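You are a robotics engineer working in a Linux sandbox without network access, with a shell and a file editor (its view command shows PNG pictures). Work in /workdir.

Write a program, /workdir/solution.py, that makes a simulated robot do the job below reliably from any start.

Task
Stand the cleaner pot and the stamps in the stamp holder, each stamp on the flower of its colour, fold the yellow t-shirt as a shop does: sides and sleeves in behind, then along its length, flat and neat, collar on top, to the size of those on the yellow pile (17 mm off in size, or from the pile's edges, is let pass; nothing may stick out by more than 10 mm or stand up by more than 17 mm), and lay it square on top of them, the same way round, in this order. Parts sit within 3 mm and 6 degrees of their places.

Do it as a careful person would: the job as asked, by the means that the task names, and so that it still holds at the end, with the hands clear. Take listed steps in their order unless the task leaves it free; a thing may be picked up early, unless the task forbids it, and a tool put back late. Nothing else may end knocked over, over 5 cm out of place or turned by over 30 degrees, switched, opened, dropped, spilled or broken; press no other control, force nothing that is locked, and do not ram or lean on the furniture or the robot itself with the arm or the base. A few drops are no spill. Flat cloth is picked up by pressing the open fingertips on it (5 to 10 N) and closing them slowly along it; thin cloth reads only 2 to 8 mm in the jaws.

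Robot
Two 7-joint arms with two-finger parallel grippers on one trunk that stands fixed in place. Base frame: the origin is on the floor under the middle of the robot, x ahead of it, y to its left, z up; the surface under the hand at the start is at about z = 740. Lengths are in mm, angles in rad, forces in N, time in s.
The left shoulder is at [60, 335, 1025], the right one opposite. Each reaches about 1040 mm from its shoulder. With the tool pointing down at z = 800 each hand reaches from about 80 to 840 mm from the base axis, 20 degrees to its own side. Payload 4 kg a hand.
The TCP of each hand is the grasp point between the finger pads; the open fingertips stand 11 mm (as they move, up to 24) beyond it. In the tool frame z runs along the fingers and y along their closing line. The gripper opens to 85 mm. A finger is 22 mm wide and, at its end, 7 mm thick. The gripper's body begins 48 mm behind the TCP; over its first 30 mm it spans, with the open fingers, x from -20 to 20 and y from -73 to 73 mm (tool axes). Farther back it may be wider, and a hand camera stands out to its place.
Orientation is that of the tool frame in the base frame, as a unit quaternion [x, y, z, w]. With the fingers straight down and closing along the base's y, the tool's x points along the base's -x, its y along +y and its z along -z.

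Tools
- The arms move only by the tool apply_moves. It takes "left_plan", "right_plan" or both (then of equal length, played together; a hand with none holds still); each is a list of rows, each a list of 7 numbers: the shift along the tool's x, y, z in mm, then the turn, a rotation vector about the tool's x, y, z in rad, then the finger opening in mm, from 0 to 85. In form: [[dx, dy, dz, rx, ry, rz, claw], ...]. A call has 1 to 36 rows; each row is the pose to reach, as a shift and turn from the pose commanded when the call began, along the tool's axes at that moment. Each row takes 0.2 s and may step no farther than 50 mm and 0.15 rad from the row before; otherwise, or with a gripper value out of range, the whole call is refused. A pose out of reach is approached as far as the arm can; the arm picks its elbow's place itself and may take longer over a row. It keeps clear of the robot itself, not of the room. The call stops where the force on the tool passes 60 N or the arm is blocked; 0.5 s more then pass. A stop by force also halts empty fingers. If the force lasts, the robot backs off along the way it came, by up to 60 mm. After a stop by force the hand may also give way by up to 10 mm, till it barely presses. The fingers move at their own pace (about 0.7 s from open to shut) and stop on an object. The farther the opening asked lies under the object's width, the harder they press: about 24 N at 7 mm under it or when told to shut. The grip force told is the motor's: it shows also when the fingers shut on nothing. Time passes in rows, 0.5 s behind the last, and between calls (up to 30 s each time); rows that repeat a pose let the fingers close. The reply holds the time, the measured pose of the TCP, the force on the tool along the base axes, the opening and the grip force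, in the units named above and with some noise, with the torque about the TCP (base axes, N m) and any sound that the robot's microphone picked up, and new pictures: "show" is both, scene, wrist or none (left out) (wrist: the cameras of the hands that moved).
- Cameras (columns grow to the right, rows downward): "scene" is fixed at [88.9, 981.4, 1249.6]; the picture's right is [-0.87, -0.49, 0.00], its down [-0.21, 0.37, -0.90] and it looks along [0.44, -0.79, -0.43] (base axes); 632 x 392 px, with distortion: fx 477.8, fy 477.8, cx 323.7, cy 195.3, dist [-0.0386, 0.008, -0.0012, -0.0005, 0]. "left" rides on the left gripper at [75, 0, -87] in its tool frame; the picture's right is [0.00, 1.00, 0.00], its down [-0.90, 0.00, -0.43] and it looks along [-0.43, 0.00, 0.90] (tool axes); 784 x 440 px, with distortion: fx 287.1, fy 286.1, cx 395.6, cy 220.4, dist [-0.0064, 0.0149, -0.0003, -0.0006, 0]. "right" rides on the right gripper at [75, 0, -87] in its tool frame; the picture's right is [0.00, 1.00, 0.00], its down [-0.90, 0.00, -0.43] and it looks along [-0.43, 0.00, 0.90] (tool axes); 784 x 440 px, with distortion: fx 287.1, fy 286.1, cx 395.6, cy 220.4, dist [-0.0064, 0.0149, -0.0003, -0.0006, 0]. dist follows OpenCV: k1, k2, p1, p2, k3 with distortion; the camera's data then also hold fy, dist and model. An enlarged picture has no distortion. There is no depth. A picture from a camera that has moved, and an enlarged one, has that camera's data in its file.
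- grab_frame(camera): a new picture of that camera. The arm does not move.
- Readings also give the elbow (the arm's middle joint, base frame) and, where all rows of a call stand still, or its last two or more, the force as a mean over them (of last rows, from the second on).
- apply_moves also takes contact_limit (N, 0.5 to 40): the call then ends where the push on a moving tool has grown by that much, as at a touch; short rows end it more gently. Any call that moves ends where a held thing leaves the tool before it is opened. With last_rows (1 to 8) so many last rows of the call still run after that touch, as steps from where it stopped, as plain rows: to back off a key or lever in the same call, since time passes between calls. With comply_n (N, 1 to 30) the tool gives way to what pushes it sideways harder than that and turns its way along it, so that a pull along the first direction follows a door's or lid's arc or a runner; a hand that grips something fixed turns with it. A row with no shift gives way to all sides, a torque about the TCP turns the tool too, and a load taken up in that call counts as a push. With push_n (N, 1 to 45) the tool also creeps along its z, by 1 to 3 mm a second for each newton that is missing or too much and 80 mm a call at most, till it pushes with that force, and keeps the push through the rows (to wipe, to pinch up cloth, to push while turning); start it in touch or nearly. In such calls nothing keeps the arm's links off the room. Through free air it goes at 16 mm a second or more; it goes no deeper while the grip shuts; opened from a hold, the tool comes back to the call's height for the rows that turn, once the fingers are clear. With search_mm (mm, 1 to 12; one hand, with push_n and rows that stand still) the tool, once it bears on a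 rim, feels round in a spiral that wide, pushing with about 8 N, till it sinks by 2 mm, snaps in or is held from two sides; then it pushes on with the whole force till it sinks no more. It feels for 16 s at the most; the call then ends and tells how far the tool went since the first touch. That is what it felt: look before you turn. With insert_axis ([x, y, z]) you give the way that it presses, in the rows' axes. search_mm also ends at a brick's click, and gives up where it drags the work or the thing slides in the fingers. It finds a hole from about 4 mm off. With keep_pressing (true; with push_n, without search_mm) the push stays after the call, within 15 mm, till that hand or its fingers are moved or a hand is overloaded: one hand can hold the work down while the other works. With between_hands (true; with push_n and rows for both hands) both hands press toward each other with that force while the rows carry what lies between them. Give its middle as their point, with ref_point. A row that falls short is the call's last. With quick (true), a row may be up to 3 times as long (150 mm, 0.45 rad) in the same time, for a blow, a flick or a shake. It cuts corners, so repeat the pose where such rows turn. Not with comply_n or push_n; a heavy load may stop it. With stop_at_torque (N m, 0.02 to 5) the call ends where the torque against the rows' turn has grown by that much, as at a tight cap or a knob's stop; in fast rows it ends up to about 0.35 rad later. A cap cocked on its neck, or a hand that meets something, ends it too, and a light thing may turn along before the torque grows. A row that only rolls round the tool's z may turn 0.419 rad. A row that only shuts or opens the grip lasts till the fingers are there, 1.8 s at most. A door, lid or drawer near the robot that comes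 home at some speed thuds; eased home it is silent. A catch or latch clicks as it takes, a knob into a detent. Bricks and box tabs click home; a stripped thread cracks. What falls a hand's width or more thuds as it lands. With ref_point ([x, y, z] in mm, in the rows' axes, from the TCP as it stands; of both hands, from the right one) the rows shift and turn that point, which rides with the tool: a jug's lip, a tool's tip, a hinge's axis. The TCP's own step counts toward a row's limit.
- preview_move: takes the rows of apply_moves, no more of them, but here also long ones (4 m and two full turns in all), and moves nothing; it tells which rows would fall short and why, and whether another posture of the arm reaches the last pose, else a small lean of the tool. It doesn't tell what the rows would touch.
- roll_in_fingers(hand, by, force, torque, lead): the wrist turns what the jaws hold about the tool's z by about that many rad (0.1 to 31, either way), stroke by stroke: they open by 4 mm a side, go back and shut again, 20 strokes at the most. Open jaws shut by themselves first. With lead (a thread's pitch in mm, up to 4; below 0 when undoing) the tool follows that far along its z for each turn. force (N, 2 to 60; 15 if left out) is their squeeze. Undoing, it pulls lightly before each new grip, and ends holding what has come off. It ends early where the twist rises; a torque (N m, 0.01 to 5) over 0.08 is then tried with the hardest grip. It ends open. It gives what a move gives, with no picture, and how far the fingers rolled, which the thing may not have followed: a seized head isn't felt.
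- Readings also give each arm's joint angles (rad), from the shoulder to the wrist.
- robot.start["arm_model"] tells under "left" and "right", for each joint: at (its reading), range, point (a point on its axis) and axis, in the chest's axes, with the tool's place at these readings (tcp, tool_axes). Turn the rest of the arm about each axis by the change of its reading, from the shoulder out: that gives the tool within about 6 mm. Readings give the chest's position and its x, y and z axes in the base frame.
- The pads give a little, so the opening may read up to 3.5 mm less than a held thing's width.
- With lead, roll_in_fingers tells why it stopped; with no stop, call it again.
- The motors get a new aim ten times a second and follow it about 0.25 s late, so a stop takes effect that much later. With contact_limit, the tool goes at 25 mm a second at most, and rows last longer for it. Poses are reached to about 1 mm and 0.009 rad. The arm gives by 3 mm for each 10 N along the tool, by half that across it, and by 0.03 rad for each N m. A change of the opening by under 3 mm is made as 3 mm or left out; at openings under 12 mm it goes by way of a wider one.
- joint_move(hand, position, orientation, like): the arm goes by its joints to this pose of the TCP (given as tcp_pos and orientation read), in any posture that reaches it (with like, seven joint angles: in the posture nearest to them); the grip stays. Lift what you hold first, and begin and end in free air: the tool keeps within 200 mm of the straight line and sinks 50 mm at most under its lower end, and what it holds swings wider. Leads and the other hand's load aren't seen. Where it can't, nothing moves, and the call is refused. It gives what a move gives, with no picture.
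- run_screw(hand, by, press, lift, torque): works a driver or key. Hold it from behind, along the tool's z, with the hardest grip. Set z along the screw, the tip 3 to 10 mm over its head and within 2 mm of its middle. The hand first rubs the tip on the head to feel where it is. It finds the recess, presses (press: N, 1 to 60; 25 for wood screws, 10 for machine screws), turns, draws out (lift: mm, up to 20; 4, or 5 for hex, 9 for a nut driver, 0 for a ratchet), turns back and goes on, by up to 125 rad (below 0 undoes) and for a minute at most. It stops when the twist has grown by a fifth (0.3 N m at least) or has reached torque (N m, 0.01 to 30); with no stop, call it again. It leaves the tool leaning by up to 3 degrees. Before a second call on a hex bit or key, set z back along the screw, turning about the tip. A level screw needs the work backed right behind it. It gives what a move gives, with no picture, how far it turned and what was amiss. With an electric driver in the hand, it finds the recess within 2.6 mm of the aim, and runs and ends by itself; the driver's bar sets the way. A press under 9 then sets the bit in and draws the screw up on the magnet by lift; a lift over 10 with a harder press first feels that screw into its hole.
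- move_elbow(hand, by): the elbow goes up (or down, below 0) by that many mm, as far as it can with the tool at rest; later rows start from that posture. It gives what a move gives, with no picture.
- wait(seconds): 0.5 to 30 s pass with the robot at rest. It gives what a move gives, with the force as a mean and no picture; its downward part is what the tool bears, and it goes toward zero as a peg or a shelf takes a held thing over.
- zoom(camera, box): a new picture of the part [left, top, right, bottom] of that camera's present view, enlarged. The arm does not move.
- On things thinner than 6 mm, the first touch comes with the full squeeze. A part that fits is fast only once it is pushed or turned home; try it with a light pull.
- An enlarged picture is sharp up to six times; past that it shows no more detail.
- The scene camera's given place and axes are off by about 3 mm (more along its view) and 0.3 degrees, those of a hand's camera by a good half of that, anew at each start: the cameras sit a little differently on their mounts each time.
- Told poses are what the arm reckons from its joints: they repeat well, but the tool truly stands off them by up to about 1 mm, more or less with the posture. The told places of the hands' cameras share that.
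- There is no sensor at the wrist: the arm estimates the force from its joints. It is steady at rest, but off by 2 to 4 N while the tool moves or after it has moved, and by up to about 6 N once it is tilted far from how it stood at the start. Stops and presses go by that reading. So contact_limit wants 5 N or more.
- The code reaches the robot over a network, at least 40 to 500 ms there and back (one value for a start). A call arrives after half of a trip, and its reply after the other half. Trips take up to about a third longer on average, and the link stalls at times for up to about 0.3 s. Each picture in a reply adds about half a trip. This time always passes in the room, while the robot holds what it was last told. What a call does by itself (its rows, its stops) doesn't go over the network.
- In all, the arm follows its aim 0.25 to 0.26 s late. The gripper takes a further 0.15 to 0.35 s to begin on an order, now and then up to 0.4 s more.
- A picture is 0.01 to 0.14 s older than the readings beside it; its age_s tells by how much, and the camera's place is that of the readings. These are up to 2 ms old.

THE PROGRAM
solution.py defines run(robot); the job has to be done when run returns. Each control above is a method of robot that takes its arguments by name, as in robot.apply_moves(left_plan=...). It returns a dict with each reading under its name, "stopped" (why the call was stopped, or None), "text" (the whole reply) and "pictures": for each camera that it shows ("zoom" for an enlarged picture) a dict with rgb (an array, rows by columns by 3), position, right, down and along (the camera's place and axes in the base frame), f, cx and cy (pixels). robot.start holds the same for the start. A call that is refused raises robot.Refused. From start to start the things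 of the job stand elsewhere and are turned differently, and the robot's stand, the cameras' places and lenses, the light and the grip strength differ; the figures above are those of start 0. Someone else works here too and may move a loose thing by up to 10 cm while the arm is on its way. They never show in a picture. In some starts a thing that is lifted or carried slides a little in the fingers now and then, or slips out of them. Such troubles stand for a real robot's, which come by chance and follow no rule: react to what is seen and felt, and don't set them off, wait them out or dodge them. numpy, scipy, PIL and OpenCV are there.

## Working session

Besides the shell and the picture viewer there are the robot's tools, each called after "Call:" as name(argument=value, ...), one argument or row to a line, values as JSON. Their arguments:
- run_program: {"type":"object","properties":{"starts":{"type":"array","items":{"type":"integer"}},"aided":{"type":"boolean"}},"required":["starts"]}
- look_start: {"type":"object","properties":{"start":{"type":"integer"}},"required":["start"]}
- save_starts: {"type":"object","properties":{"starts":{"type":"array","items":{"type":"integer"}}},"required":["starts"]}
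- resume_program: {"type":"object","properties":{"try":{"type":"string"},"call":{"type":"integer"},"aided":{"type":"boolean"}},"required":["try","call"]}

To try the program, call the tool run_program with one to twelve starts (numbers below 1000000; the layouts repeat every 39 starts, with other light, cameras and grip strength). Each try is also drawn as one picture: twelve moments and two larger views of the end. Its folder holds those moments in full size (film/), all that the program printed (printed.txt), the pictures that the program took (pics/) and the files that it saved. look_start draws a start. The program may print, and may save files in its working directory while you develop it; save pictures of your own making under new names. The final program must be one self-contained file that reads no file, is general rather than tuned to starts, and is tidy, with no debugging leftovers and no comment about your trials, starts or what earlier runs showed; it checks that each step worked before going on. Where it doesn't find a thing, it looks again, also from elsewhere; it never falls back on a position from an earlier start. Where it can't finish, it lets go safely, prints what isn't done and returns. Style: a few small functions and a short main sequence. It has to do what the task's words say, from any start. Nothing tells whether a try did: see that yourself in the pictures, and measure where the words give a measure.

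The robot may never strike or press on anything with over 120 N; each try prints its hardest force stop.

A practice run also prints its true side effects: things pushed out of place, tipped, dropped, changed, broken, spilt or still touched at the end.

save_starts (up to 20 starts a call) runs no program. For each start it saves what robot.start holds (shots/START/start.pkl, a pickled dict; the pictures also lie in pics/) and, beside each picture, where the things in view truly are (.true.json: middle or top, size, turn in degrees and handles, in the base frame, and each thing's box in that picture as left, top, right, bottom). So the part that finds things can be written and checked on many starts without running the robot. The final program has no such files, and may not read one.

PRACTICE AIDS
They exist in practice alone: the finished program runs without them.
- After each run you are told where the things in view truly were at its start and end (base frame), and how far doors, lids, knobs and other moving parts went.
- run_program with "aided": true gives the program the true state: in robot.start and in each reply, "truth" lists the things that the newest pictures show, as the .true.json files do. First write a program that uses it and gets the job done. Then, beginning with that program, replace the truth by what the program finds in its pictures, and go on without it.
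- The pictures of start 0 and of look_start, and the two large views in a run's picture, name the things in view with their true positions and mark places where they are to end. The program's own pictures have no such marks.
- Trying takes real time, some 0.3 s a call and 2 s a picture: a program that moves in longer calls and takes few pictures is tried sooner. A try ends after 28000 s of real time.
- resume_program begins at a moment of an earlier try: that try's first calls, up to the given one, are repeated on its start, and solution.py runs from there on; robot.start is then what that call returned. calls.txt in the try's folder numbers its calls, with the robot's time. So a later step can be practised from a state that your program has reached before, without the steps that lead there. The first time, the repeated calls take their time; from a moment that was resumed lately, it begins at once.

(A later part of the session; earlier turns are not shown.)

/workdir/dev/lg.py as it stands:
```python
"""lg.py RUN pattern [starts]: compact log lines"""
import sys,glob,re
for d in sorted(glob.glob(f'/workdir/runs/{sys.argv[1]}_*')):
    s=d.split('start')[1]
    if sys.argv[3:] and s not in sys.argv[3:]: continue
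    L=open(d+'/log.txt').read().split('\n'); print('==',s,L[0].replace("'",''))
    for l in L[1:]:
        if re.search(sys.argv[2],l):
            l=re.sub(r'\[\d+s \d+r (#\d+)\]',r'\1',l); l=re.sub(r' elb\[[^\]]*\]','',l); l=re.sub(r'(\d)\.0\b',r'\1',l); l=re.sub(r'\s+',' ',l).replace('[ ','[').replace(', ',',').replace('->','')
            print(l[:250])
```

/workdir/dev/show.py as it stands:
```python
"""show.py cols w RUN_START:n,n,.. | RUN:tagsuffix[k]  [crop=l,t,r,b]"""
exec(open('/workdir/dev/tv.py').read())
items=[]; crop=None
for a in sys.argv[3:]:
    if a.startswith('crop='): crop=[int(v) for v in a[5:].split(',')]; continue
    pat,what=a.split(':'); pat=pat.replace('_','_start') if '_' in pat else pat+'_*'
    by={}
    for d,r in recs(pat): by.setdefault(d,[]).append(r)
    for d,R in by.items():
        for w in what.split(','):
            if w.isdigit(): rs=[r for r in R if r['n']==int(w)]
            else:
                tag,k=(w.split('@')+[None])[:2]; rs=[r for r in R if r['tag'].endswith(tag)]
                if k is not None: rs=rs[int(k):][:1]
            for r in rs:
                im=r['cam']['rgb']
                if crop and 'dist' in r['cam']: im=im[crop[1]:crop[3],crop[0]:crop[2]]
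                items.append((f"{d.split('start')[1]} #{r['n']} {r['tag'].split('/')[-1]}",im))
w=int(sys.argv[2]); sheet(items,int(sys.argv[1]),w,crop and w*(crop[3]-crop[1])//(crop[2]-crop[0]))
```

Call:
run_program(
  starts=[156,161,163,158,169,171,179,180,193,187,168,183],
  aided=true,
)

```text
start 156: the program ran to its end; ended at 372 s after 194 calls; force stops 0; side effects: none; picture: runs/018_start156/film.png
truly, at the start (base frame, mm): red fabric stamp middle [400.0, 540.0, 764.0], turned -64.0 degrees; blue fabric stamp middle [437.0, 249.0, 764.0], turned -86.0 degrees; green fabric stamp middle [364.0, 431.0, 764.0], turned -52.0 degrees; purple fabric stamp middle [446.0, 479.0, 764.0], turned -11.0 degrees; pink fabric stamp middle [440.0, 320.0, 764.0], turned -90.0 degrees; orange fabric stamp middle [479.0, 380.0, 764.0], turned -86.0 degrees; cleaner pot middle [707.0, -271.0, 769.0], turned 169.0 degrees; yellow t-shirt middle [576.0, 1.0, 742.0], its own corners (two of the hem, then the upper outer ends) [[321.0, 129.0, 742.0], [373.0, -200.0, 742.0], [729.0, -230.0, 743.0], [650.0, 268.0, 743.0]], the middle of its top edge [776.0, 33.0, 742.0], 100% lying open; stamp holder middle [621.0, 400.0, 751.0], turned -90.0 degrees; leaflet middle [866.0, 385.0, 873.0], turned -84.0 degrees
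truly, at the end (base frame, mm): red fabric stamp middle [555.0, 458.0, 777.0], turned -90.0 degrees; blue fabric stamp middle [555.0, 401.0, 777.0], turned -90.0 degrees; green fabric stamp middle [555.0, 342.0, 777.0], turned -90.0 degrees; purple fabric stamp middle [621.0, 458.0, 777.0], turned -91.0 degrees; pink fabric stamp middle [621.0, 401.0, 777.0], turned -90.0 degrees; orange fabric stamp middle [621.0, 342.0, 777.0], turned -90.0 degrees; cleaner pot middle [683.0, 401.0, 782.0], turned -120.0 degrees; yellow t-shirt middle [495.0, -431.0, 794.0], its own corners (two of the hem, then the upper outer ends) [[555.0, -379.0, 788.0], [583.0, -453.0, 788.0], [500.0, -395.0, 789.0], [551.0, -465.0, 795.0]], the middle of its top edge [608.0, -402.0, 778.0], 29% lying open; folded yellow t-shirt middle [490.0, -424.0, 771.0], turned -72.0 degrees; folded yellow t-shirt middle [492.0, -428.0, 750.0], turned -74.0 degrees; stamp holder middle [620.0, 400.0, 751.0], turned -90.0 degrees

start 161: the program ran to its end; ended at 399 s after 208 calls; force stops 0; side effects: none; picture: runs/018_start161/film.png
truly, at the start (base frame, mm): red fabric stamp middle [333.0, 562.0, 764.0], turned -87.0 degrees; blue fabric stamp middle [400.0, 339.0, 764.0], turned -100.0 degrees; green fabric stamp middle [307.0, 460.0, 764.0], turned -136.0 degrees; purple fabric stamp middle [502.0, 587.0, 764.0], turned -67.0 degrees; pink fabric stamp middle [317.0, 256.0, 764.0], turned -105.0 degrees; orange fabric stamp middle [371.0, 403.0, 764.0], turned -89.0 degrees; cleaner pot middle [621.0, -222.0, 769.0], turned -86.0 degrees; yellow t-shirt middle [526.0, 51.0, 742.0], its own corners (two of the hem, then the upper outer ends) [[271.0, 179.0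, 742.0], [323.0, -150.0, 742.0], [679.0, -180.0, 743.0], [600.0, 318.0, 743.0]], the middle of its top edge [726.0, 83.0, 742.0], 100% lying open; stamp holder middle [571.0, 450.0, 751.0], turned -90.0 degrees; folded yellow t-shirt middle [414.0, -280.0, 771.0], turned -85.0 degrees; leaflet middle [824.0, 478.0, 873.0], turned -98.0 degrees; folded yellow t-shirt middle [416.0, -285.0, 750.0], turned -88.0 degrees
truly, at the end (base frame, mm): red fabric stamp middle [506.0, 508.0, 777.0], turned -89.0 degrees; blue fabric stamp middle [506.0, 449.0, 777.0], turned -90.0 degrees; green fabric stamp middle [506.0, 392.0, 777.0], turned -90.0 degrees; purple fabric stamp middle [572.0, 509.0, 777.0], turned -90.0 degrees; pink fabric stamp middle [571.0, 450.0, 777.0], turned -90.0 degrees; orange fabric stamp middle [571.0, 393.0, 777.0], turned -90.0 degrees; cleaner pot middle [633.0, 450.0, 782.0], turned -41.0 degrees; yellow t-shirt middle [421.0, -274.0, 797.0], its own corners (two of the hem, then the upper outer ends) [[484.0, -237.0, 789.0], [498.0, -310.0, 790.0], [412.0, -244.0, 788.0], [461.0, -314.0, 795.0]], the middle of its top edge [534.0, -268.0, 775.0], 27% lying open; stamp holder middle [571.0, 450.0, 751.0], turned -90.0 degrees; folded yellow t-shirt middle [414.0, -280.0, 771.0], turned -85.0 degrees; folded yellow t-shirt middle [416.0, -285.0, 750.0], turned -88.0 degrees

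start 163: the program ran to its end; ended at 352 s after 189 calls; force stops 0; side effects: none; picture: runs/018_start163/film.png
truly, at the start (base frame, mm): red fabric stamp middle [336.0, 517.0, 764.0], turned -72.0 degrees; blue fabric stamp middle [438.0, 221.0, 764.0], turned -109.0 degrees; green fabric stamp middle [393.0, 336.0, 764.0], turned 149.0 degrees; purple fabric stamp middle [343.0, 450.0, 764.0], turned -69.0 degrees; pink fabric stamp middle [311.0, 360.0, 764.0], turned -115.0 degrees; orange fabric stamp middle [436.0, 451.0, 764.0], turned -160.0 degrees; cleaner pot middle [744.0, -298.0, 769.0], turned -146.0 degrees; yellow t-shirt middle [526.0, 1.0, 742.0], its own corners (two of the hem, then the upper outer ends) [[271.0, 129.0, 742.0], [323.0, -200.0, 742.0], [679.0, -230.0, 743.0], [600.0, 268.0, 743.0]], the middle of its top edge [726.0, 33.0, 742.0], 100% lying open; stamp holder middle [571.0, 400.0, 751.0], turned -90.0 degrees; leaflet middle [878.0, 448.0, 873.0], turned -91.0 degrees
truly, at the end (base frame, mm): red fabric stamp middle [506.0, 458.0, 777.0], turned -89.0 degrees; blue fabric stamp middle [505.0, 400.0, 777.0], turned -90.0 degrees; green fabric stamp middle [506.0, 343.0, 777.0], turned 90.0 degrees; purple fabric stamp middle [571.0, 458.0, 777.0], turned -90.0 degrees; pink fabric stamp middle [572.0, 399.0, 777.0], turned -90.0 degrees; orange fabric stamp middle [573.0, 341.0, 777.0], turned -90.0 degrees; cleaner pot middle [633.0, 400.0, 782.0], turned -59.0 degrees; yellow t-shirt middle [498.0, -388.0, 798.0], its own corners (two of the hem, then the upper outer ends) [[548.0, -339.0, 786.0], [577.0, -410.0, 790.0], [489.0, -362.0, 801.0], [555.0, -425.0, 795.0]], the middle of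 its top edge [599.0, -346.0, 781.0], 27% lying open; folded yellow t-shirt middle [490.0, -391.0, 771.0], turned -71.0 degrees; folded yellow t-shirt middle [492.0, -396.0, 750.0], turned -74.0 degrees; stamp holder middle [571.0, 400.0, 751.0], turned -90.0 degrees

start 158: the program ran to its end; ended at 359 s after 192 calls; force stops 0; side effects: none; picture: runs/018_start158/film.png
truly, at the start (base frame, mm): red fabric stamp middle [399.0, 452.0, 764.0], turned -70.0 degrees; blue fabric stamp middle [368.0, 104.0, 764.0], turned -48.0 degrees; green fabric stamp middle [411.0, 216.0, 764.0], turned -56.0 degrees; purple fabric stamp middle [299.0, 316.0, 764.0], turned -177.0 degrees; pink fabric stamp middle [299.0, 139.0, 764.0], turned -81.0 degrees; orange fabric stamp middle [419.0, 373.0, 764.0], turned -49.0 degrees; cleaner pot middle [698.0, -400.0, 769.0], turned -105.0 degrees; yellow t-shirt middle [526.0, -99.0, 742.0], its own corners (two of the hem, then the upper outer ends) [[271.0, 29.0, 742.0], [323.0, -300.0, 742.0], [679.0, -330.0, 743.0], [600.0, 168.0, 743.0]], the middle of its top edge [726.0, -67.0, 742.0], 100% lying open; stamp holder middle [571.0, 300.0, 751.0], turned -90.0 degrees; leaflet middle [791.0, 310.0, 873.0], turned -92.0 degrees
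truly, at the end (base frame, mm): red fabric stamp middle [506.0, 358.0, 777.0], turned -91.0 degrees; blue fabric stamp middle [506.0, 300.0, 777.0], turned -90.0 degrees; green fabric stamp middle [506.0, 243.0, 777.0], turned -90.0 degrees; purple fabric stamp middle [572.0, 359.0, 777.0], turned -90.0 degrees; pink fabric stamp middle [572.0, 300.0, 777.0], turned -90.0 degrees; orange fabric stamp middle [572.0, 242.0, 777.0], turned -90.0 degrees; cleaner pot middle [633.0, 300.0, 782.0], turned -21.0 degrees; yellow t-shirt middle [501.0, -512.0, 794.0], its own corners (two of the hem, then the upper outer ends) [[571.0, -462.0, 790.0], [589.0, -545.0, 791.0], [504.0, -462.0, 790.0], [561.0, -550.0, 795.0]], the middle of its top edge [607.0, -478.0, 782.0], 28% lying open; folded yellow t-shirt middle [499.0, -511.0, 771.0], turned -75.0 degrees; folded yellow t-shirt middle [501.0, -513.0, 750.0], turned -78.0 degrees; stamp holder middle [571.0, 300.0, 751.0], turned -90.0 degrees

start 169: the program ran to its end; ended at 364 s after 189 calls; force stops 0; side effects: none; picture: runs/018_start169/film.png
truly, at the start (base frame, mm): red fabric stamp middle [514.0, 565.0, 764.0], turned 35.0 degrees; blue fabric stamp middle [439.0, 225.0, 764.0], turned -91.0 degrees; green fabric stamp middle [397.0, 399.0, 764.0], turned 159.0 degrees; purple fabric stamp middle [423.0, 475.0, 764.0], turned -53.0 degrees; pink fabric stamp middle [421.0, 321.0, 764.0], turned -67.0 degrees; orange fabric stamp middle [504.0, 429.0, 764.0], turned -95.0 degrees; cleaner pot middle [876.0, -381.0, 769.0], turned 89.0 degrees; yellow t-shirt middle [626.0, 1.0, 742.0], its own corners (two of the hem, then the upper outer ends) [[371.0, 129.0, 742.0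], [423.0, -200.0, 742.0], [779.0, -230.0, 743.0], [700.0, 268.0, 743.0]], the middle of its top edge [826.0, 33.0, 742.0], 100% lying open; stamp holder middle [671.0, 400.0, 751.0], turned -90.0 degrees; leaflet middle [911.0, 334.0, 873.0], turned -90.0 degrees
truly, at the end (base frame, mm): red fabric stamp middle [604.0, 459.0, 777.0], turned 90.0 degrees; blue fabric stamp middle [605.0, 400.0, 777.0], turned -90.0 degrees; green fabric stamp middle [605.0, 343.0, 777.0], turned 90.0 degrees; purple fabric stamp middle [670.0, 459.0, 777.0], turned -90.0 degrees; pink fabric stamp middle [670.0, 401.0, 777.0], turned -90.0 degrees; orange fabric stamp middle [671.0, 342.0, 777.0], turned -89.0 degrees; cleaner pot middle [733.0, 401.0, 782.0], turned -133.0 degrees; yellow t-shirt middle [605.0, -338.0, 796.0], its own corners (two of the hem, then the upper outer ends) [[714.0, -325.0, 783.0], [546.0, -230.0, 746.0], [569.0, -406.0, 783.0], [598.0, -313.0, 782.0]], the middle of its top edge [723.0, -393.0, 783.0], 30% lying open; folded yellow t-shirt middle [629.0, -351.0, 771.0], turned -103.0 degrees; folded yellow t-shirt middle [625.0, -362.0, 750.0], turned -106.0 degrees; stamp holder middle [670.0, 401.0, 751.0], turned -90.0 degrees

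start 171: the program ran to its end; ended at 481 s after 202 calls; force stops 0; side effects: none; picture: runs/018_start171/film.png
truly, at the start (base frame, mm): red fabric stamp middle [444.0, 487.0, 764.0], turned -73.0 degrees; blue fabric stamp middle [589.0, 193.0, 764.0], turned -150.0 degrees; green fabric stamp middle [424.0, 372.0, 764.0], turned -23.0 degrees; purple fabric stamp middle [493.0, 422.0, 764.0], turned -113.0 degrees; pink fabric stamp middle [394.0, 288.0, 764.0], turned -69.0 degrees; orange fabric stamp middle [498.0, 335.0, 764.0], turned -117.0 degrees; cleaner pot middle [727.0, -384.0, 769.0], turned 20.0 degrees; yellow t-shirt middle [626.0, -49.0, 742.0], its own corners (two of the hem, then the upper outer ends) [[371.0, 79.0, 742.0], [423.0, -250.0, 742.0], [779.0, -281.0, 743.0], [700.0, 218.0, 743.0]], the middle of its top edge [826.0, -17.0, 742.0], 100% lying open; stamp holder middle [671.0, 350.0, 751.0], turned -90.0 degrees
truly, at the end (base frame, mm): red fabric stamp middle [605.0, 407.0, 777.0], turned -90.0 degrees; blue fabric stamp middle [605.0, 351.0, 777.0], turned -90.0 degrees; green fabric stamp middle [605.0, 292.0, 777.0], turned -90.0 degrees; purple fabric stamp middle [671.0, 408.0, 777.0], turned -90.0 degrees; pink fabric stamp middle [671.0, 350.0, 777.0], turned -90.0 degrees; orange fabric stamp middle [670.0, 292.0, 777.0], turned -90.0 degrees; cleaner pot middle [732.0, 350.0, 782.0], turned 106.0 degrees; yellow t-shirt middle [534.0, -463.0, 797.0], its own corners (two of the hem, then the upper outer ends) [[611.0, -436.0, 788.0], [606.0, -525.0, 788.0], [537.0, -432.0, 799.0], [562.0, -521.0, 799.0]], the middle of its top edge [643.0, -472.0, 784.0], 26% lying open; folded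 yellow t-shirt middle [530.0, -450.0, 771.0], turned -96.0 degrees; folded yellow t-shirt middle [527.0, -464.0, 750.0], turned -98.0 degrees; stamp holder middle [670.0, 350.0, 751.0], turned -90.0 degrees

start 179: the program ran to its end; ended at 297 s after 173 calls; force stops 0; side effects: none; picture: runs/018_start179/film.png
truly, at the start (base frame, mm): red fabric stamp middle [536.0, 365.0, 764.0], turned -83.0 degrees; blue fabric stamp middle [565.0, 86.0, 764.0], turned -121.0 degrees; green fabric stamp middle [600.0, 184.0, 764.0], turned -78.0 degrees; purple fabric stamp middle [540.0, 253.0, 764.0], turned -110.0 degrees; pink fabric stamp middle [502.0, 136.0, 764.0], turned -56.0 degrees; orange fabric stamp middle [621.0, 302.0, 764.0], turned -112.0 degrees; cleaner pot middle [769.0, -400.0, 769.0], turned -130.0 degrees; yellow t-shirt middle [726.0, -149.0, 742.0], its own corners (two of the hem, then the upper outer ends) [[471.0, -21.0, 742.0], [523.0, -350.0, 742.0], [879.0, -381.0, 743.0], [800.0, 118.0, 743.0]], the middle of its top edge [926.0, -118.0, 742.0], 100% lying open; stamp holder middle [771.0, 250.0, 751.0], turned -90.0 degrees
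truly, at the end (base frame, mm): red fabric stamp middle [705.0, 309.0, 777.0], turned -90.0 degrees; blue fabric stamp middle [705.0, 251.0, 777.0], turned -90.0 degrees; green fabric stamp middle [705.0, 193.0, 777.0], turned -90.0 degrees; purple fabric stamp middle [772.0, 309.0, 777.0], turned -90.0 degrees; pink fabric stamp middle [771.0, 251.0, 777.0], turned -90.0 degrees; orange fabric stamp middle [771.0, 193.0, 777.0], turned -90.0 degrees; cleaner pot middle [833.0, 251.0, 782.0], turned -66.0 degrees; yellow t-shirt middle [590.0, -112.0, 747.0], its own corners (two of the hem, then the upper outer ends) [[563.0, 113.0, 756.0], [627.0, 118.0, 752.0], [583.0, -212.0, 765.0], [642.0, -233.0, 746.0]], the middle of its top edge [597.0, -309.0, 742.0], 53% lying open; folded yellow t-shirt middle [656.0, -569.0, 771.0], turned -75.0 degrees; folded yellow t-shirt middle [658.0, -571.0, 750.0], turned -77.0 degrees
Not done: an arm cannot get to its place

start 180: the program ran to its end; ended at 473 s after 226 calls; force stops 0; side effects: none; picture: runs/018_start180/film.png
truly, at the start (base frame, mm): red fabric stamp middle [520.0, 453.0, 764.0], turned -102.0 degrees; blue fabric stamp middle [600.0, 159.0, 764.0], turned -142.0 degrees; green fabric stamp middle [507.0, 298.0, 764.0], turned -67.0 degrees; purple fabric stamp middle [648.0, 447.0, 764.0], turned -105.0 degrees; pink fabric stamp middle [464.0, 161.0, 764.0], turned -42.0 degrees; orange fabric stamp middle [579.0, 279.0, 764.0], turned -162.0 degrees; cleaner pot middle [929.0, -316.0, 769.0], turned 118.0 degrees; yellow t-shirt middle [676.0, -99.0, 742.0], its own corners (two of the hem, then the upper outer ends) [[421.0, 29.0, 742.0], [473.0, -300.0,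 742.0], [829.0, -331.0, 743.0], [750.0, 168.0, 743.0]], the middle of its top edge [876.0, -67.0, 742.0], 100% lying open; stamp holder middle [721.0, 300.0, 751.0], turned -90.0 degrees
truly, at the end (base frame, mm): red fabric stamp middle [655.0, 358.0, 777.0], turned -90.0 degrees; blue fabric stamp middle [655.0, 301.0, 777.0], turned -91.0 degrees; green fabric stamp middle [655.0, 243.0, 777.0], turned -90.0 degrees; purple fabric stamp middle [722.0, 358.0, 777.0], turned -90.0 degrees; pink fabric stamp middle [721.0, 301.0, 777.0], turned -90.0 degrees; orange fabric stamp middle [721.0, 243.0, 777.0], turned -90.0 degrees; cleaner pot middle [783.0, 301.0, 782.0], turned -123.0 degrees; yellow t-shirt middle [634.0, -506.0, 798.0], its own corners (two of the hem, then the upper outer ends) [[699.0, -513.0, 789.0], [685.0, -548.0, 795.0], [670.0, -470.0, 791.0], [653.0, -552.0, 802.0]], the middle of its top edge [692.0, -566.0, 783.0], 24% lying open; folded yellow t-shirt middle [636.0, -485.0, 771.0], turned -115.0 degrees; folded yellow t-shirt middle [630.0, -487.0, 750.0], turned -118.0 degrees

start 193: the program ran to its end; ended at 536 s after 224 calls; force stops 0; side effects: none; picture: runs/018_start193/film.png
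truly, at the start (base frame, mm): red fabric stamp middle [567.0, 612.0, 764.0], turned -59.0 degrees; blue fabric stamp middle [664.0, 323.0, 764.0], turned 13.0 degrees; green fabric stamp middle [566.0, 370.0, 764.0], turned -42.0 degrees; purple fabric stamp middle [579.0, 530.0, 764.0], turned -88.0 degrees; pink fabric stamp middle [511.0, 304.0, 764.0], turned -92.0 degrees; orange fabric stamp middle [478.0, 408.0, 764.0], turned -127.0 degrees; cleaner pot middle [828.0, -214.0, 769.0], turned 90.0 degrees; yellow t-shirt middle [676.0, 51.0, 742.0], its own corners (two of the hem, then the upper outer ends) [[421.0, 179.0, 742.0], [473.0, -150.0, 742.0], [829.0, -181.0, 743.0], [750.0, 318.0, 743.0]], the middle of its top edge [876.0, 83.0, 742.0], 100% lying open; folded yellow t-shirt middle [564.0, -310.0, 771.0], turned -92.0 degrees; folded yellow t-shirt middle [563.0, -321.0, 750.0], turned -95.0 degrees; stamp holder middle [721.0, 450.0, 751.0], turned -90.0 degrees
truly, at the end (base frame, mm): red fabric stamp middle [655.0, 508.0, 777.0], turned -90.0 degrees; blue fabric stamp middle [656.0, 450.0, 777.0], turned 90.0 degrees; green fabric stamp middle [655.0, 392.0, 777.0], turned -90.0 degrees; purple fabric stamp middle [722.0, 508.0, 777.0], turned -90.0 degrees; pink fabric stamp middle [722.0, 450.0, 777.0], turned -89.0 degrees; orange fabric stamp middle [721.0, 393.0, 777.0], turned -90.0 degrees; cleaner pot middle [784.0, 451.0, 782.0], turned 135.0 degrees; yellow t-shirt middle [563.0, -321.0, 796.0], its own corners (two of the hem, then the upper outer ends) [[636.0, -286.0, 788.0], [642.0, -355.0, 791.0], [555.0, -276.0, 794.0], [599.0, -376.0, 805.0]], the middle of its top edge [677.0, -339.0, 783.0], 26% lying open; folded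 yellow t-shirt middle [564.0, -310.0, 771.0], turned -92.0 degrees; folded yellow t-shirt middle [563.0, -321.0, 750.0], turned -95.0 degrees; stamp holder middle [721.0, 450.0, 751.0], turned -90.0 degrees

start 187: the program ran to its end; ended at 508 s after 251 calls; force stops 0; side effects: none; picture: runs/018_start187/film.png
truly, at the start (base frame, mm): red fabric stamp middle [515.0, 540.0, 764.0], turned -99.0 degrees; blue fabric stamp middle [511.0, 215.0, 764.0], turned -176.0 degrees; green fabric stamp middle [380.0, 421.0, 764.0], turned -57.0 degrees; purple fabric stamp middle [459.0, 473.0, 764.0], turned -98.0 degrees; pink fabric stamp middle [423.0, 241.0, 764.0], turned -39.0 degrees; orange fabric stamp middle [470.0, 375.0, 764.0], turned -89.0 degrees; cleaner pot middle [741.0, -305.0, 769.0], turned 173.0 degrees; yellow t-shirt middle [576.0, 1.0, 742.0], its own corners (two of the hem, then the upper outer ends) [[321.0, 129.0, 742.0], [373.0, -200.0, 742.0], [729.0, -230.0, 743.0], [650.0, 268.0, 743.0]], the middle of its top edge [776.0, 33.0, 742.0], 100% lying open; stamp holder middle [621.0, 400.0, 751.0], turned -90.0 degrees
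truly, at the end (base frame, mm): red fabric stamp middle [556.0, 459.0, 777.0], turned -89.0 degrees; blue fabric stamp middle [556.0, 400.0, 777.0], turned -90.0 degrees; green fabric stamp middle [555.0, 343.0, 777.0], turned -90.0 degrees; purple fabric stamp middle [622.0, 459.0, 777.0], turned -90.0 degrees; pink fabric stamp middle [622.0, 399.0, 777.0], turned -90.0 degrees; orange fabric stamp middle [622.0, 342.0, 777.0], turned -90.0 degrees; cleaner pot middle [683.0, 400.0, 782.0], turned -124.0 degrees; yellow t-shirt middle [507.0, -332.0, 798.0], its own corners (two of the hem, then the upper outer ends) [[562.0, -289.0, 788.0], [583.0, -345.0, 794.0], [491.0, -308.0, 800.0], [568.0, -364.0, 799.0]], the middle of its top edge [616.0, -304.0, 782.0], 27% lying open; folded yellow t-shirt middle [501.0, -329.0, 771.0], turned -75.0 degrees; folded yellow t-shirt middle [504.0, -331.0, 750.0], turned -78.0 degrees; stamp holder middle [621.0, 400.0, 751.0], turned -90.0 degrees

start 168: the program ran to its end; ended at 416 s after 217 calls; force stops 0; side effects: none; picture: runs/018_start168/film.png
truly, at the start (base frame, mm): red fabric stamp middle [464.0, 371.0, 764.0], turned -66.0 degrees; blue fabric stamp middle [610.0, 96.0, 764.0], turned -108.0 degrees; green fabric stamp middle [456.0, 277.0, 764.0], turned 168.0 degrees; purple fabric stamp middle [538.0, 344.0, 764.0], turned -127.0 degrees; pink fabric stamp middle [545.0, 129.0, 764.0], turned 82.0 degrees; orange fabric stamp middle [472.0, 121.0, 764.0], turned -124.0 degrees; cleaner pot middle [908.0, -477.0, 769.0], turned -176.0 degrees; yellow t-shirt middle [676.0, -149.0, 742.0], its own corners (two of the hem, then the upper outer ends) [[421.0, -21.0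, 742.0], [473.0, -350.0, 742.0], [829.0, -381.0, 743.0], [750.0, 118.0, 743.0]], the middle of its top edge [876.0, -117.0, 742.0], 100% lying open; stamp holder middle [721.0, 250.0, 751.0], turned -90.0 degrees
truly, at the end (base frame, mm): red fabric stamp middle [656.0, 308.0, 777.0], turned -90.0 degrees; blue fabric stamp middle [655.0, 250.0, 777.0], turned -90.0 degrees; green fabric stamp middle [655.0, 192.0, 777.0], turned 90.0 degrees; purple fabric stamp middle [721.0, 308.0, 777.0], turned -90.0 degrees; pink fabric stamp middle [721.0, 251.0, 777.0], turned 90.0 degrees; orange fabric stamp middle [721.0, 191.0, 777.0], turned -90.0 degrees; cleaner pot middle [782.0, 250.0, 782.0], turned -102.0 degrees; yellow t-shirt middle [539.0, -120.0, 747.0], its own corners (two of the hem, then the upper outer ends) [[503.0, 106.0, 755.0], [565.0, 104.0, 753.0], [505.0, -225.0, 759.0], [594.0, -225.0, 746.0]], the middle of its top edge [544.0, -319.0, 742.0], 54% lying open; folded yellow t-shirt middle [612.0, -565.0, 771.0], turned -68.0 degrees; folded yellow t-shirt middle [614.0, -572.0, 750.0], turned -71.0 degrees
Not done: an arm cannot get to its place

start 183: the program ran to its end; ended at 374 s after 179 calls; force stops 0; side effects: none; picture: runs/018_start183/film.png
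truly, at the start (base frame, mm): red fabric stamp middle [409.0, 368.0, 764.0], turned -95.0 degrees; blue fabric stamp middle [593.0, 109.0, 764.0], turned -2.0 degrees; green fabric stamp middle [410.0, 286.0, 764.0], turned 148.0 degrees; purple fabric stamp middle [594.0, 399.0, 764.0], turned -85.0 degrees; pink fabric stamp middle [398.0, 151.0, 764.0], turned -22.0 degrees; orange fabric stamp middle [533.0, 261.0, 764.0], turned -65.0 degrees; cleaner pot middle [865.0, -454.0, 769.0], turned 108.0 degrees; yellow t-shirt middle [626.0, -149.0, 742.0], its own corners (two of the hem, then the upper outer ends) [[371.0, -21.0, 742.0], [423.0, -350.0, 742.0], [779.0, -381.0, 743.0], [700.0, 118.0, 743.0]], the middle of its top edge [826.0, -117.0, 742.0], 100% lying open; stamp holder middle [671.0, 250.0, 751.0], turned -90.0 degrees
truly, at the end (base frame, mm): red fabric stamp middle [605.0, 307.0, 777.0], turned -89.0 degrees; blue fabric stamp middle [605.0, 250.0, 777.0], turned -89.0 degrees; green fabric stamp middle [604.0, 191.0, 777.0], turned 90.0 degrees; purple fabric stamp middle [671.0, 309.0, 777.0], turned -90.0 degrees; pink fabric stamp middle [671.0, 249.0, 777.0], turned -90.0 degrees; orange fabric stamp middle [670.0, 191.0, 777.0], turned -90.0 degrees; cleaner pot middle [732.0, 249.0, 782.0], turned -99.0 degrees; yellow t-shirt middle [491.0, -116.0, 746.0], its own corners (two of the hem, then the upper outer ends) [[464.0, 111.0, 750.0], [532.0, 113.0, 754.0], [464.0, -221.0, 760.0], [548.0, -237.0, 746.0]], the middle of its top edge [489.0, -314.0, 742.0], 54% lying open; folded yellow t-shirt middle [571.0, -552.0, 771.0], turned -108.0 degrees; folded yellow t-shirt middle [566.0, -559.0, 750.0], turned -111.0 degrees
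Not done: an arm cannot get to its place
```

```bash
cd /workdir; python3 dev/lg.py 018 '!!|onpile|^hang|^laid|False' | cut -c1-235; python3 dev/show.py 3 620 018:fold_shirt@-1 crop=200,0,590,260
```

```text
== 156 layout 0 {wipe2: 12, wipe: 20, wipe4: 20, roll3: 4, lean3: 14, lean4: 40, spread: 3, inset4: 24}
hang [-68.7 -75.1 -71.7 76.7 -169.1 88.2 -182.6 -97.1] [1021. 1019. 856. 865.] [array([-109.8,65.5]),array([-106.6,-66.9])]
laid [100.8 -91.7 109.5 73. -92.2 90.9 -100. -99.4] [822. 820. 795. 788.] [array([54.2,66.4]),array([61.2,-69.9])]
onpile [112.1 -101.9 113.6 79. -92.2 90.9 -101. -99.1] neck [118.2 -17.4] 818 [[490,-424,771],-72,0]
== 158 layout 2 {wipe2: 12, wipe: 20, wipe4: 8, roll3: 7, lean3: 14, lean4: 40, spread: 3, inset4: 20}
hang [-74.1 -74.3 -86.5 94.2 -153.6 87.9 -157.1 -104.2] [1018. 1030. 861. 871.] [array([-107.9,72.3]),array([-106.8,-71. ])]
laid [109.3 -75.3 101.2 89.9 -93.9 90. -83.9 -105.8] [811. 827. 787. 784.] [array([63.6,72.3]),array([67.1,-70.5])]
onpile [110.5 -86. 109.4 89.7 -93.9 90. -84.8 -105.5] neck [113. 1.5] 824 [[499,-511,771],-75,0]
== 161 layout 5 {wipe2: 12, wipe: 20, wipe4: 8, roll3: 4, lean3: 14, lean4: 25, spread: 3, inset4: 24}
#80 insert  False 
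 !! #195 apply_moves fold_shirt/stack/stack stopped in row 13 (left hand): the held thing left the tool; the commanded pose is now the measured one [] [285.1,240.1,1369.1] [378.1,-67,1106.9] [399.8,287.6,766.7] [550.3,294.5,770.3]
hang [-65.1 -81.6 -56.5 91.4 -168.2 99.2 -178.4 -89.7] [992. 1002. 883. 874.] [array([-110.7,71. ]),array([-109.9,-64.9])]
laid [114.4 -74.7 110.4 92.4 -76.9 98.4 -83. -90.9] [800. 812. 797. 786.] [array([52.2,72.6]),array([61.8,-68.2])]
onpile [110. -89.4 114.4 92. -75.8 99.3 -84. -90.8] neck [120.4 -2. ] 828 [[414,-280,771],-85,0]
== 163 layout 7 {wipe2: 12, wipe: 20, wipe4: 20, roll3: 7, lean3: 14, lean4: 12, spread: 3, inset4: 24}
 !! #176 apply_moves fold_shirt/stack/stack stopped in row 22 (right hand): the held thing left the tool; the commanded pose is now the measured one [] [236.2,155.9,1365.1] [427.8,-139,1097.9] [405.1,180.2,769.4] [547.2,184,771.3]
hang [-68.7 -78.2 -61.7 79.5 -181.1 89.9 -167.8 -100.4] [1017. 1007. 884. 881.] [array([-110. ,66.6]),array([-108.5,-65.4])]
laid [107.7 -80.2 110. 79.1 -82. 90.9 -71. -99.7] [819. 818. 801. 789.] [array([62. ,67.7]),array([68.9,-67. ])]
onpile [117.9 -75.3 112.5 92.1 -85.2 91. -70.7 -98.7] neck [119.7 4.6] 831 [[490,-391,771],-71,0]
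== 168 layout 12 {wipe2: 12, wipe: 20, wipe4: 20, roll3: 7, lean3: 14, lean4: 12, spread: 3, inset4: 20}
#147 insert  False 
#169 insert  False 
 !! #210 apply_moves fold_shirt None ['left hand out of reach,approached as far as the arm can: row 21 (row 21: the arm would meet the other arm; short by 13 mm and 0 rad)'] [175,-33.1,1204] [343.7,-471.9,1300] [414.3,-299.3,874.6] [61
 !! #211 apply_moves fold_shirt None ['left hand out of reach,approached as far as the arm can: row 1 (row 1: the arm would meet the other arm; short by 21 mm and 0 rad)'] [174.8,-31.9,1204.8] [336.1,-469,1310] [414.1,-299.3,878.8] [61
 !! refused #212 joint_move fold_shirt it found no way there; nothing moved
 !! refused #215 joint_move fold_shirt it found no way there; nothing moved
 !! #216 apply_moves fold_shirt None ['left hand out of reach,approached as far as the arm can: row 1 (row 1: the arm would meet the other arm; short by 15 mm and 0.017 rad)'] [174.8,-31.9,1204.8] [356,-485.1,1281] [414.2,-299.2,878.5]
== 169 layout 13 {wipe2: 12, wipe: 20, wipe4: 20, roll3: 4, lean3: 8, lean4: 25, spread: 3, inset4: 20}
hang [-64.3 -87.6 -93.1 109.2 -229. 75.5 -138.8 -90. ] [1005. 824. 899. 966.] [array([-106.5,70.7]),array([-107.6,-72.1])]
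laid [92.1 70.3 -126.4 98.1 -100.6 -77.8 97.7 -85.7] [818. 757. 801. 811.] [array([44. ,72.5]),array([49.9,-72. ])]
onpile [74.7 100.1 -125.4 98.3 -102.8 -77.3 102.7 -93.7] neck [104.4 -19.3] 832 [[629,-351,771],-103,0]
== 171 layout 15 {wipe2: 12, wipe: 20, wipe4: 8, roll3: 4, lean3: 8, lean4: 12, spread: 3, inset4: 20}
#176 holds  False l aim[11.9 8.2 270.8 52. ] got[0.3 -0.5 1.4] w1.2 r aim[-9.2 10.9 270.8 52. ] got[-1.9 3.6 3.3] w8.8
#183 holds  False l aim[12.1 4.8 269. 52. ] got[2.8 -0.2 2.9] w3.6 r aim[-8.7 14.2 269. 52. ] got[-2.9 4.5 4.3] w9.2
hang [-32.3 -55.6 -51.4 72.3 -178.5 81.4 -163.2 -113. ] [981. 967. 866. 879.] [array([-112.4,67.8]),array([-104.6,-70.6])]
laid [127.3 -57.1 106.9 73.7 -88.4 83.4 -70.1 -111.7] [801. 802. 800. 788.] [array([47.2,69.4]),array([54.6,-71.9])]
onpile [109.2 -94.6 107.3 69.8 -89.4 83.4 -70.1 -111.7] neck [115.8 -12.8] 832 [[530,-450,771],-96,0]
== 179 layout 23 {wipe2: 12, wipe: 20, wipe4: 20, roll3: 7, lean3: 8, lean4: 25, spread: 3, inset4: 24}
 !! #166 apply_moves fold_shirt None ['left hand out of reach,approached as far as the arm can: row 21 (row 21: the arm would meet the other arm; short by 19 mm and 0.017 rad)'] [205.1,-22.9,1203] [380.1,-425,1281.1] [457.5,-284.5,871.
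 !! #167 apply_moves fold_shirt None ['left hand out of reach,approached as far as the arm can: row 1 (row 1: the arm would meet the other arm; short by 22 mm and 0 rad)'] [204.8,-22,1203.9] [374.1,-426,1287.9] [457.7,-284.6,874.8] [66
 !! refused #168 joint_move fold_shirt it found no way there; nothing moved
 !! refused #171 joint_move fold_shirt it found no way there; nothing moved
 !! #172 apply_moves fold_shirt None ['left hand out of reach,approached as far as the arm can: row 1 (row 1: the arm would meet the other arm; short by 20 mm and 0.017 rad)'] [204.8,-22,1203.9] [390,-448,1257.8] [457.7,-284.5,874.6] [
== 180 layout 24 {wipe2: 12, wipe: 20, wipe4: 8, roll3: 7, lean3: 8, lean4: 12, spread: 3, inset4: 24}
#159 insert  False 
 !! #210 apply_moves fold_shirt/stack/stack stopped in row 19 (left hand): the held thing left the tool; the commanded pose is now the measured one [] [280.9,193.9,1356.1] [440,-164,1095.9] [472.4,147,768.1] [605.7,150.8,772.2]
hang [-69. 83.7 -168.5 68. -172.1 -119.3 -48. -78.2] [1013. 872. 896. 1010.] [array([-108.3,59.2]),array([-107.6,-61.4])]
laid [51. 87.9 -102.5 60.7 -67.2 -125.4 93. -76.5] [897. 795. 794. 882.] [array([24. ,61.5]),array([32.4,-61.5])]
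onpile [115.8 35. -93.5 62.6 -67.2 -125.4 127.3 -81.8] neck [85.7 -55.7] 836 [[636,-485,771],-115,0]
== 183 layout 27 {wipe2: 12, wipe: 20, wipe4: 8, roll3: 7, lean3: 14, lean4: 40, spread: 3, inset4: 20}
 !! #172 apply_moves fold_shirt None ['left hand out of reach,approached as far as the arm can: row 21 (row 21: the arm would meet the other arm; short by 4 mm and 0 rad)'] [189.1,-34.1,1192.1] [321.9,-506.2,1303] [376.5,-311.5,872.4] 
 !! refused #174 joint_move fold_shirt it found no way there; nothing moved
 !! refused #177 joint_move fold_shirt it found no way there; nothing moved
 !! #178 apply_moves fold_shirt None ['left hand out of reach,approached as far as the arm can: row 2 (row 2: the arm would meet the other arm; short by 26 mm and 0.017 rad)'] [185.9,-29,1205.1] [332.9,-508,1291.1] [377.5,-314.2,896.7]
== 187 layout 31 {wipe2: 12, wipe: 20, wipe4: 8, roll3: 4, lean3: 14, lean4: 25, spread: 3, inset4: 20}
#127 insert  False 
#181 insert  False 
#232 holds  False l aim[8.9 11.1 270.7 52. ] got[9. -1.3 2.8] w8.8 r aim[-3.2 14. 270.7 52. ] got[-7.3 6.6 6.6] w4.4
hang [-46.1 -54.8 -69.6 70. -181.8 85.5 -182.3 -99. ] [992. 1004. 876. 885.] [array([-110.1,60.6]),array([-107.8,-60.8])]
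laid [115.7 -68.3 102.8 71.1 -88.6 87.1 -77.5 -100.8] [807. 817. 797. 811.] [array([58.1,61.6]),array([65.5,-62.5])]
onpile [120.6 -72.9 102.3 83.7 -90.8 86.7 -80. -102.2] neck [118.2 -10.7] 828 [[501,-329,771],-75,0]
== 193 layout 37 {wipe2: 12, wipe: 20, wipe4: 20, roll3: 4, lean3: 14, lean4: 40, spread: 3, inset4: 24}
#159 insert  False 
 !! #210 apply_moves fold_shirt/stack/stack stopped in row 20 (left hand): the held thing left the tool; the commanded pose is now the measured one [] [285.1,214.1,1361] [408,-110.9,1112.9] [465.1,256.7,768.7] [590.1,266.1,775.1]
hang [-43.5 -56.8 -63.5 56.7 -207.8 64.9 -172.2 -111.2] [1010. 1011. 898. 887.] [array([-107.6,57.6]),array([-106.6,-62.3])]
laid [112.1 -78.8 106.5 59.2 -88. 76.1 -74.1 -113.6] [794. 810. 790. 793.] [array([54.3,59.1]),array([62.9,-62.8])]
onpile [130. -73.3 110.5 60.3 -88. 76.1 -76.1 -113.7] neck [115.8 -27.6] 828 [[564,-310,771],-92,0]
```

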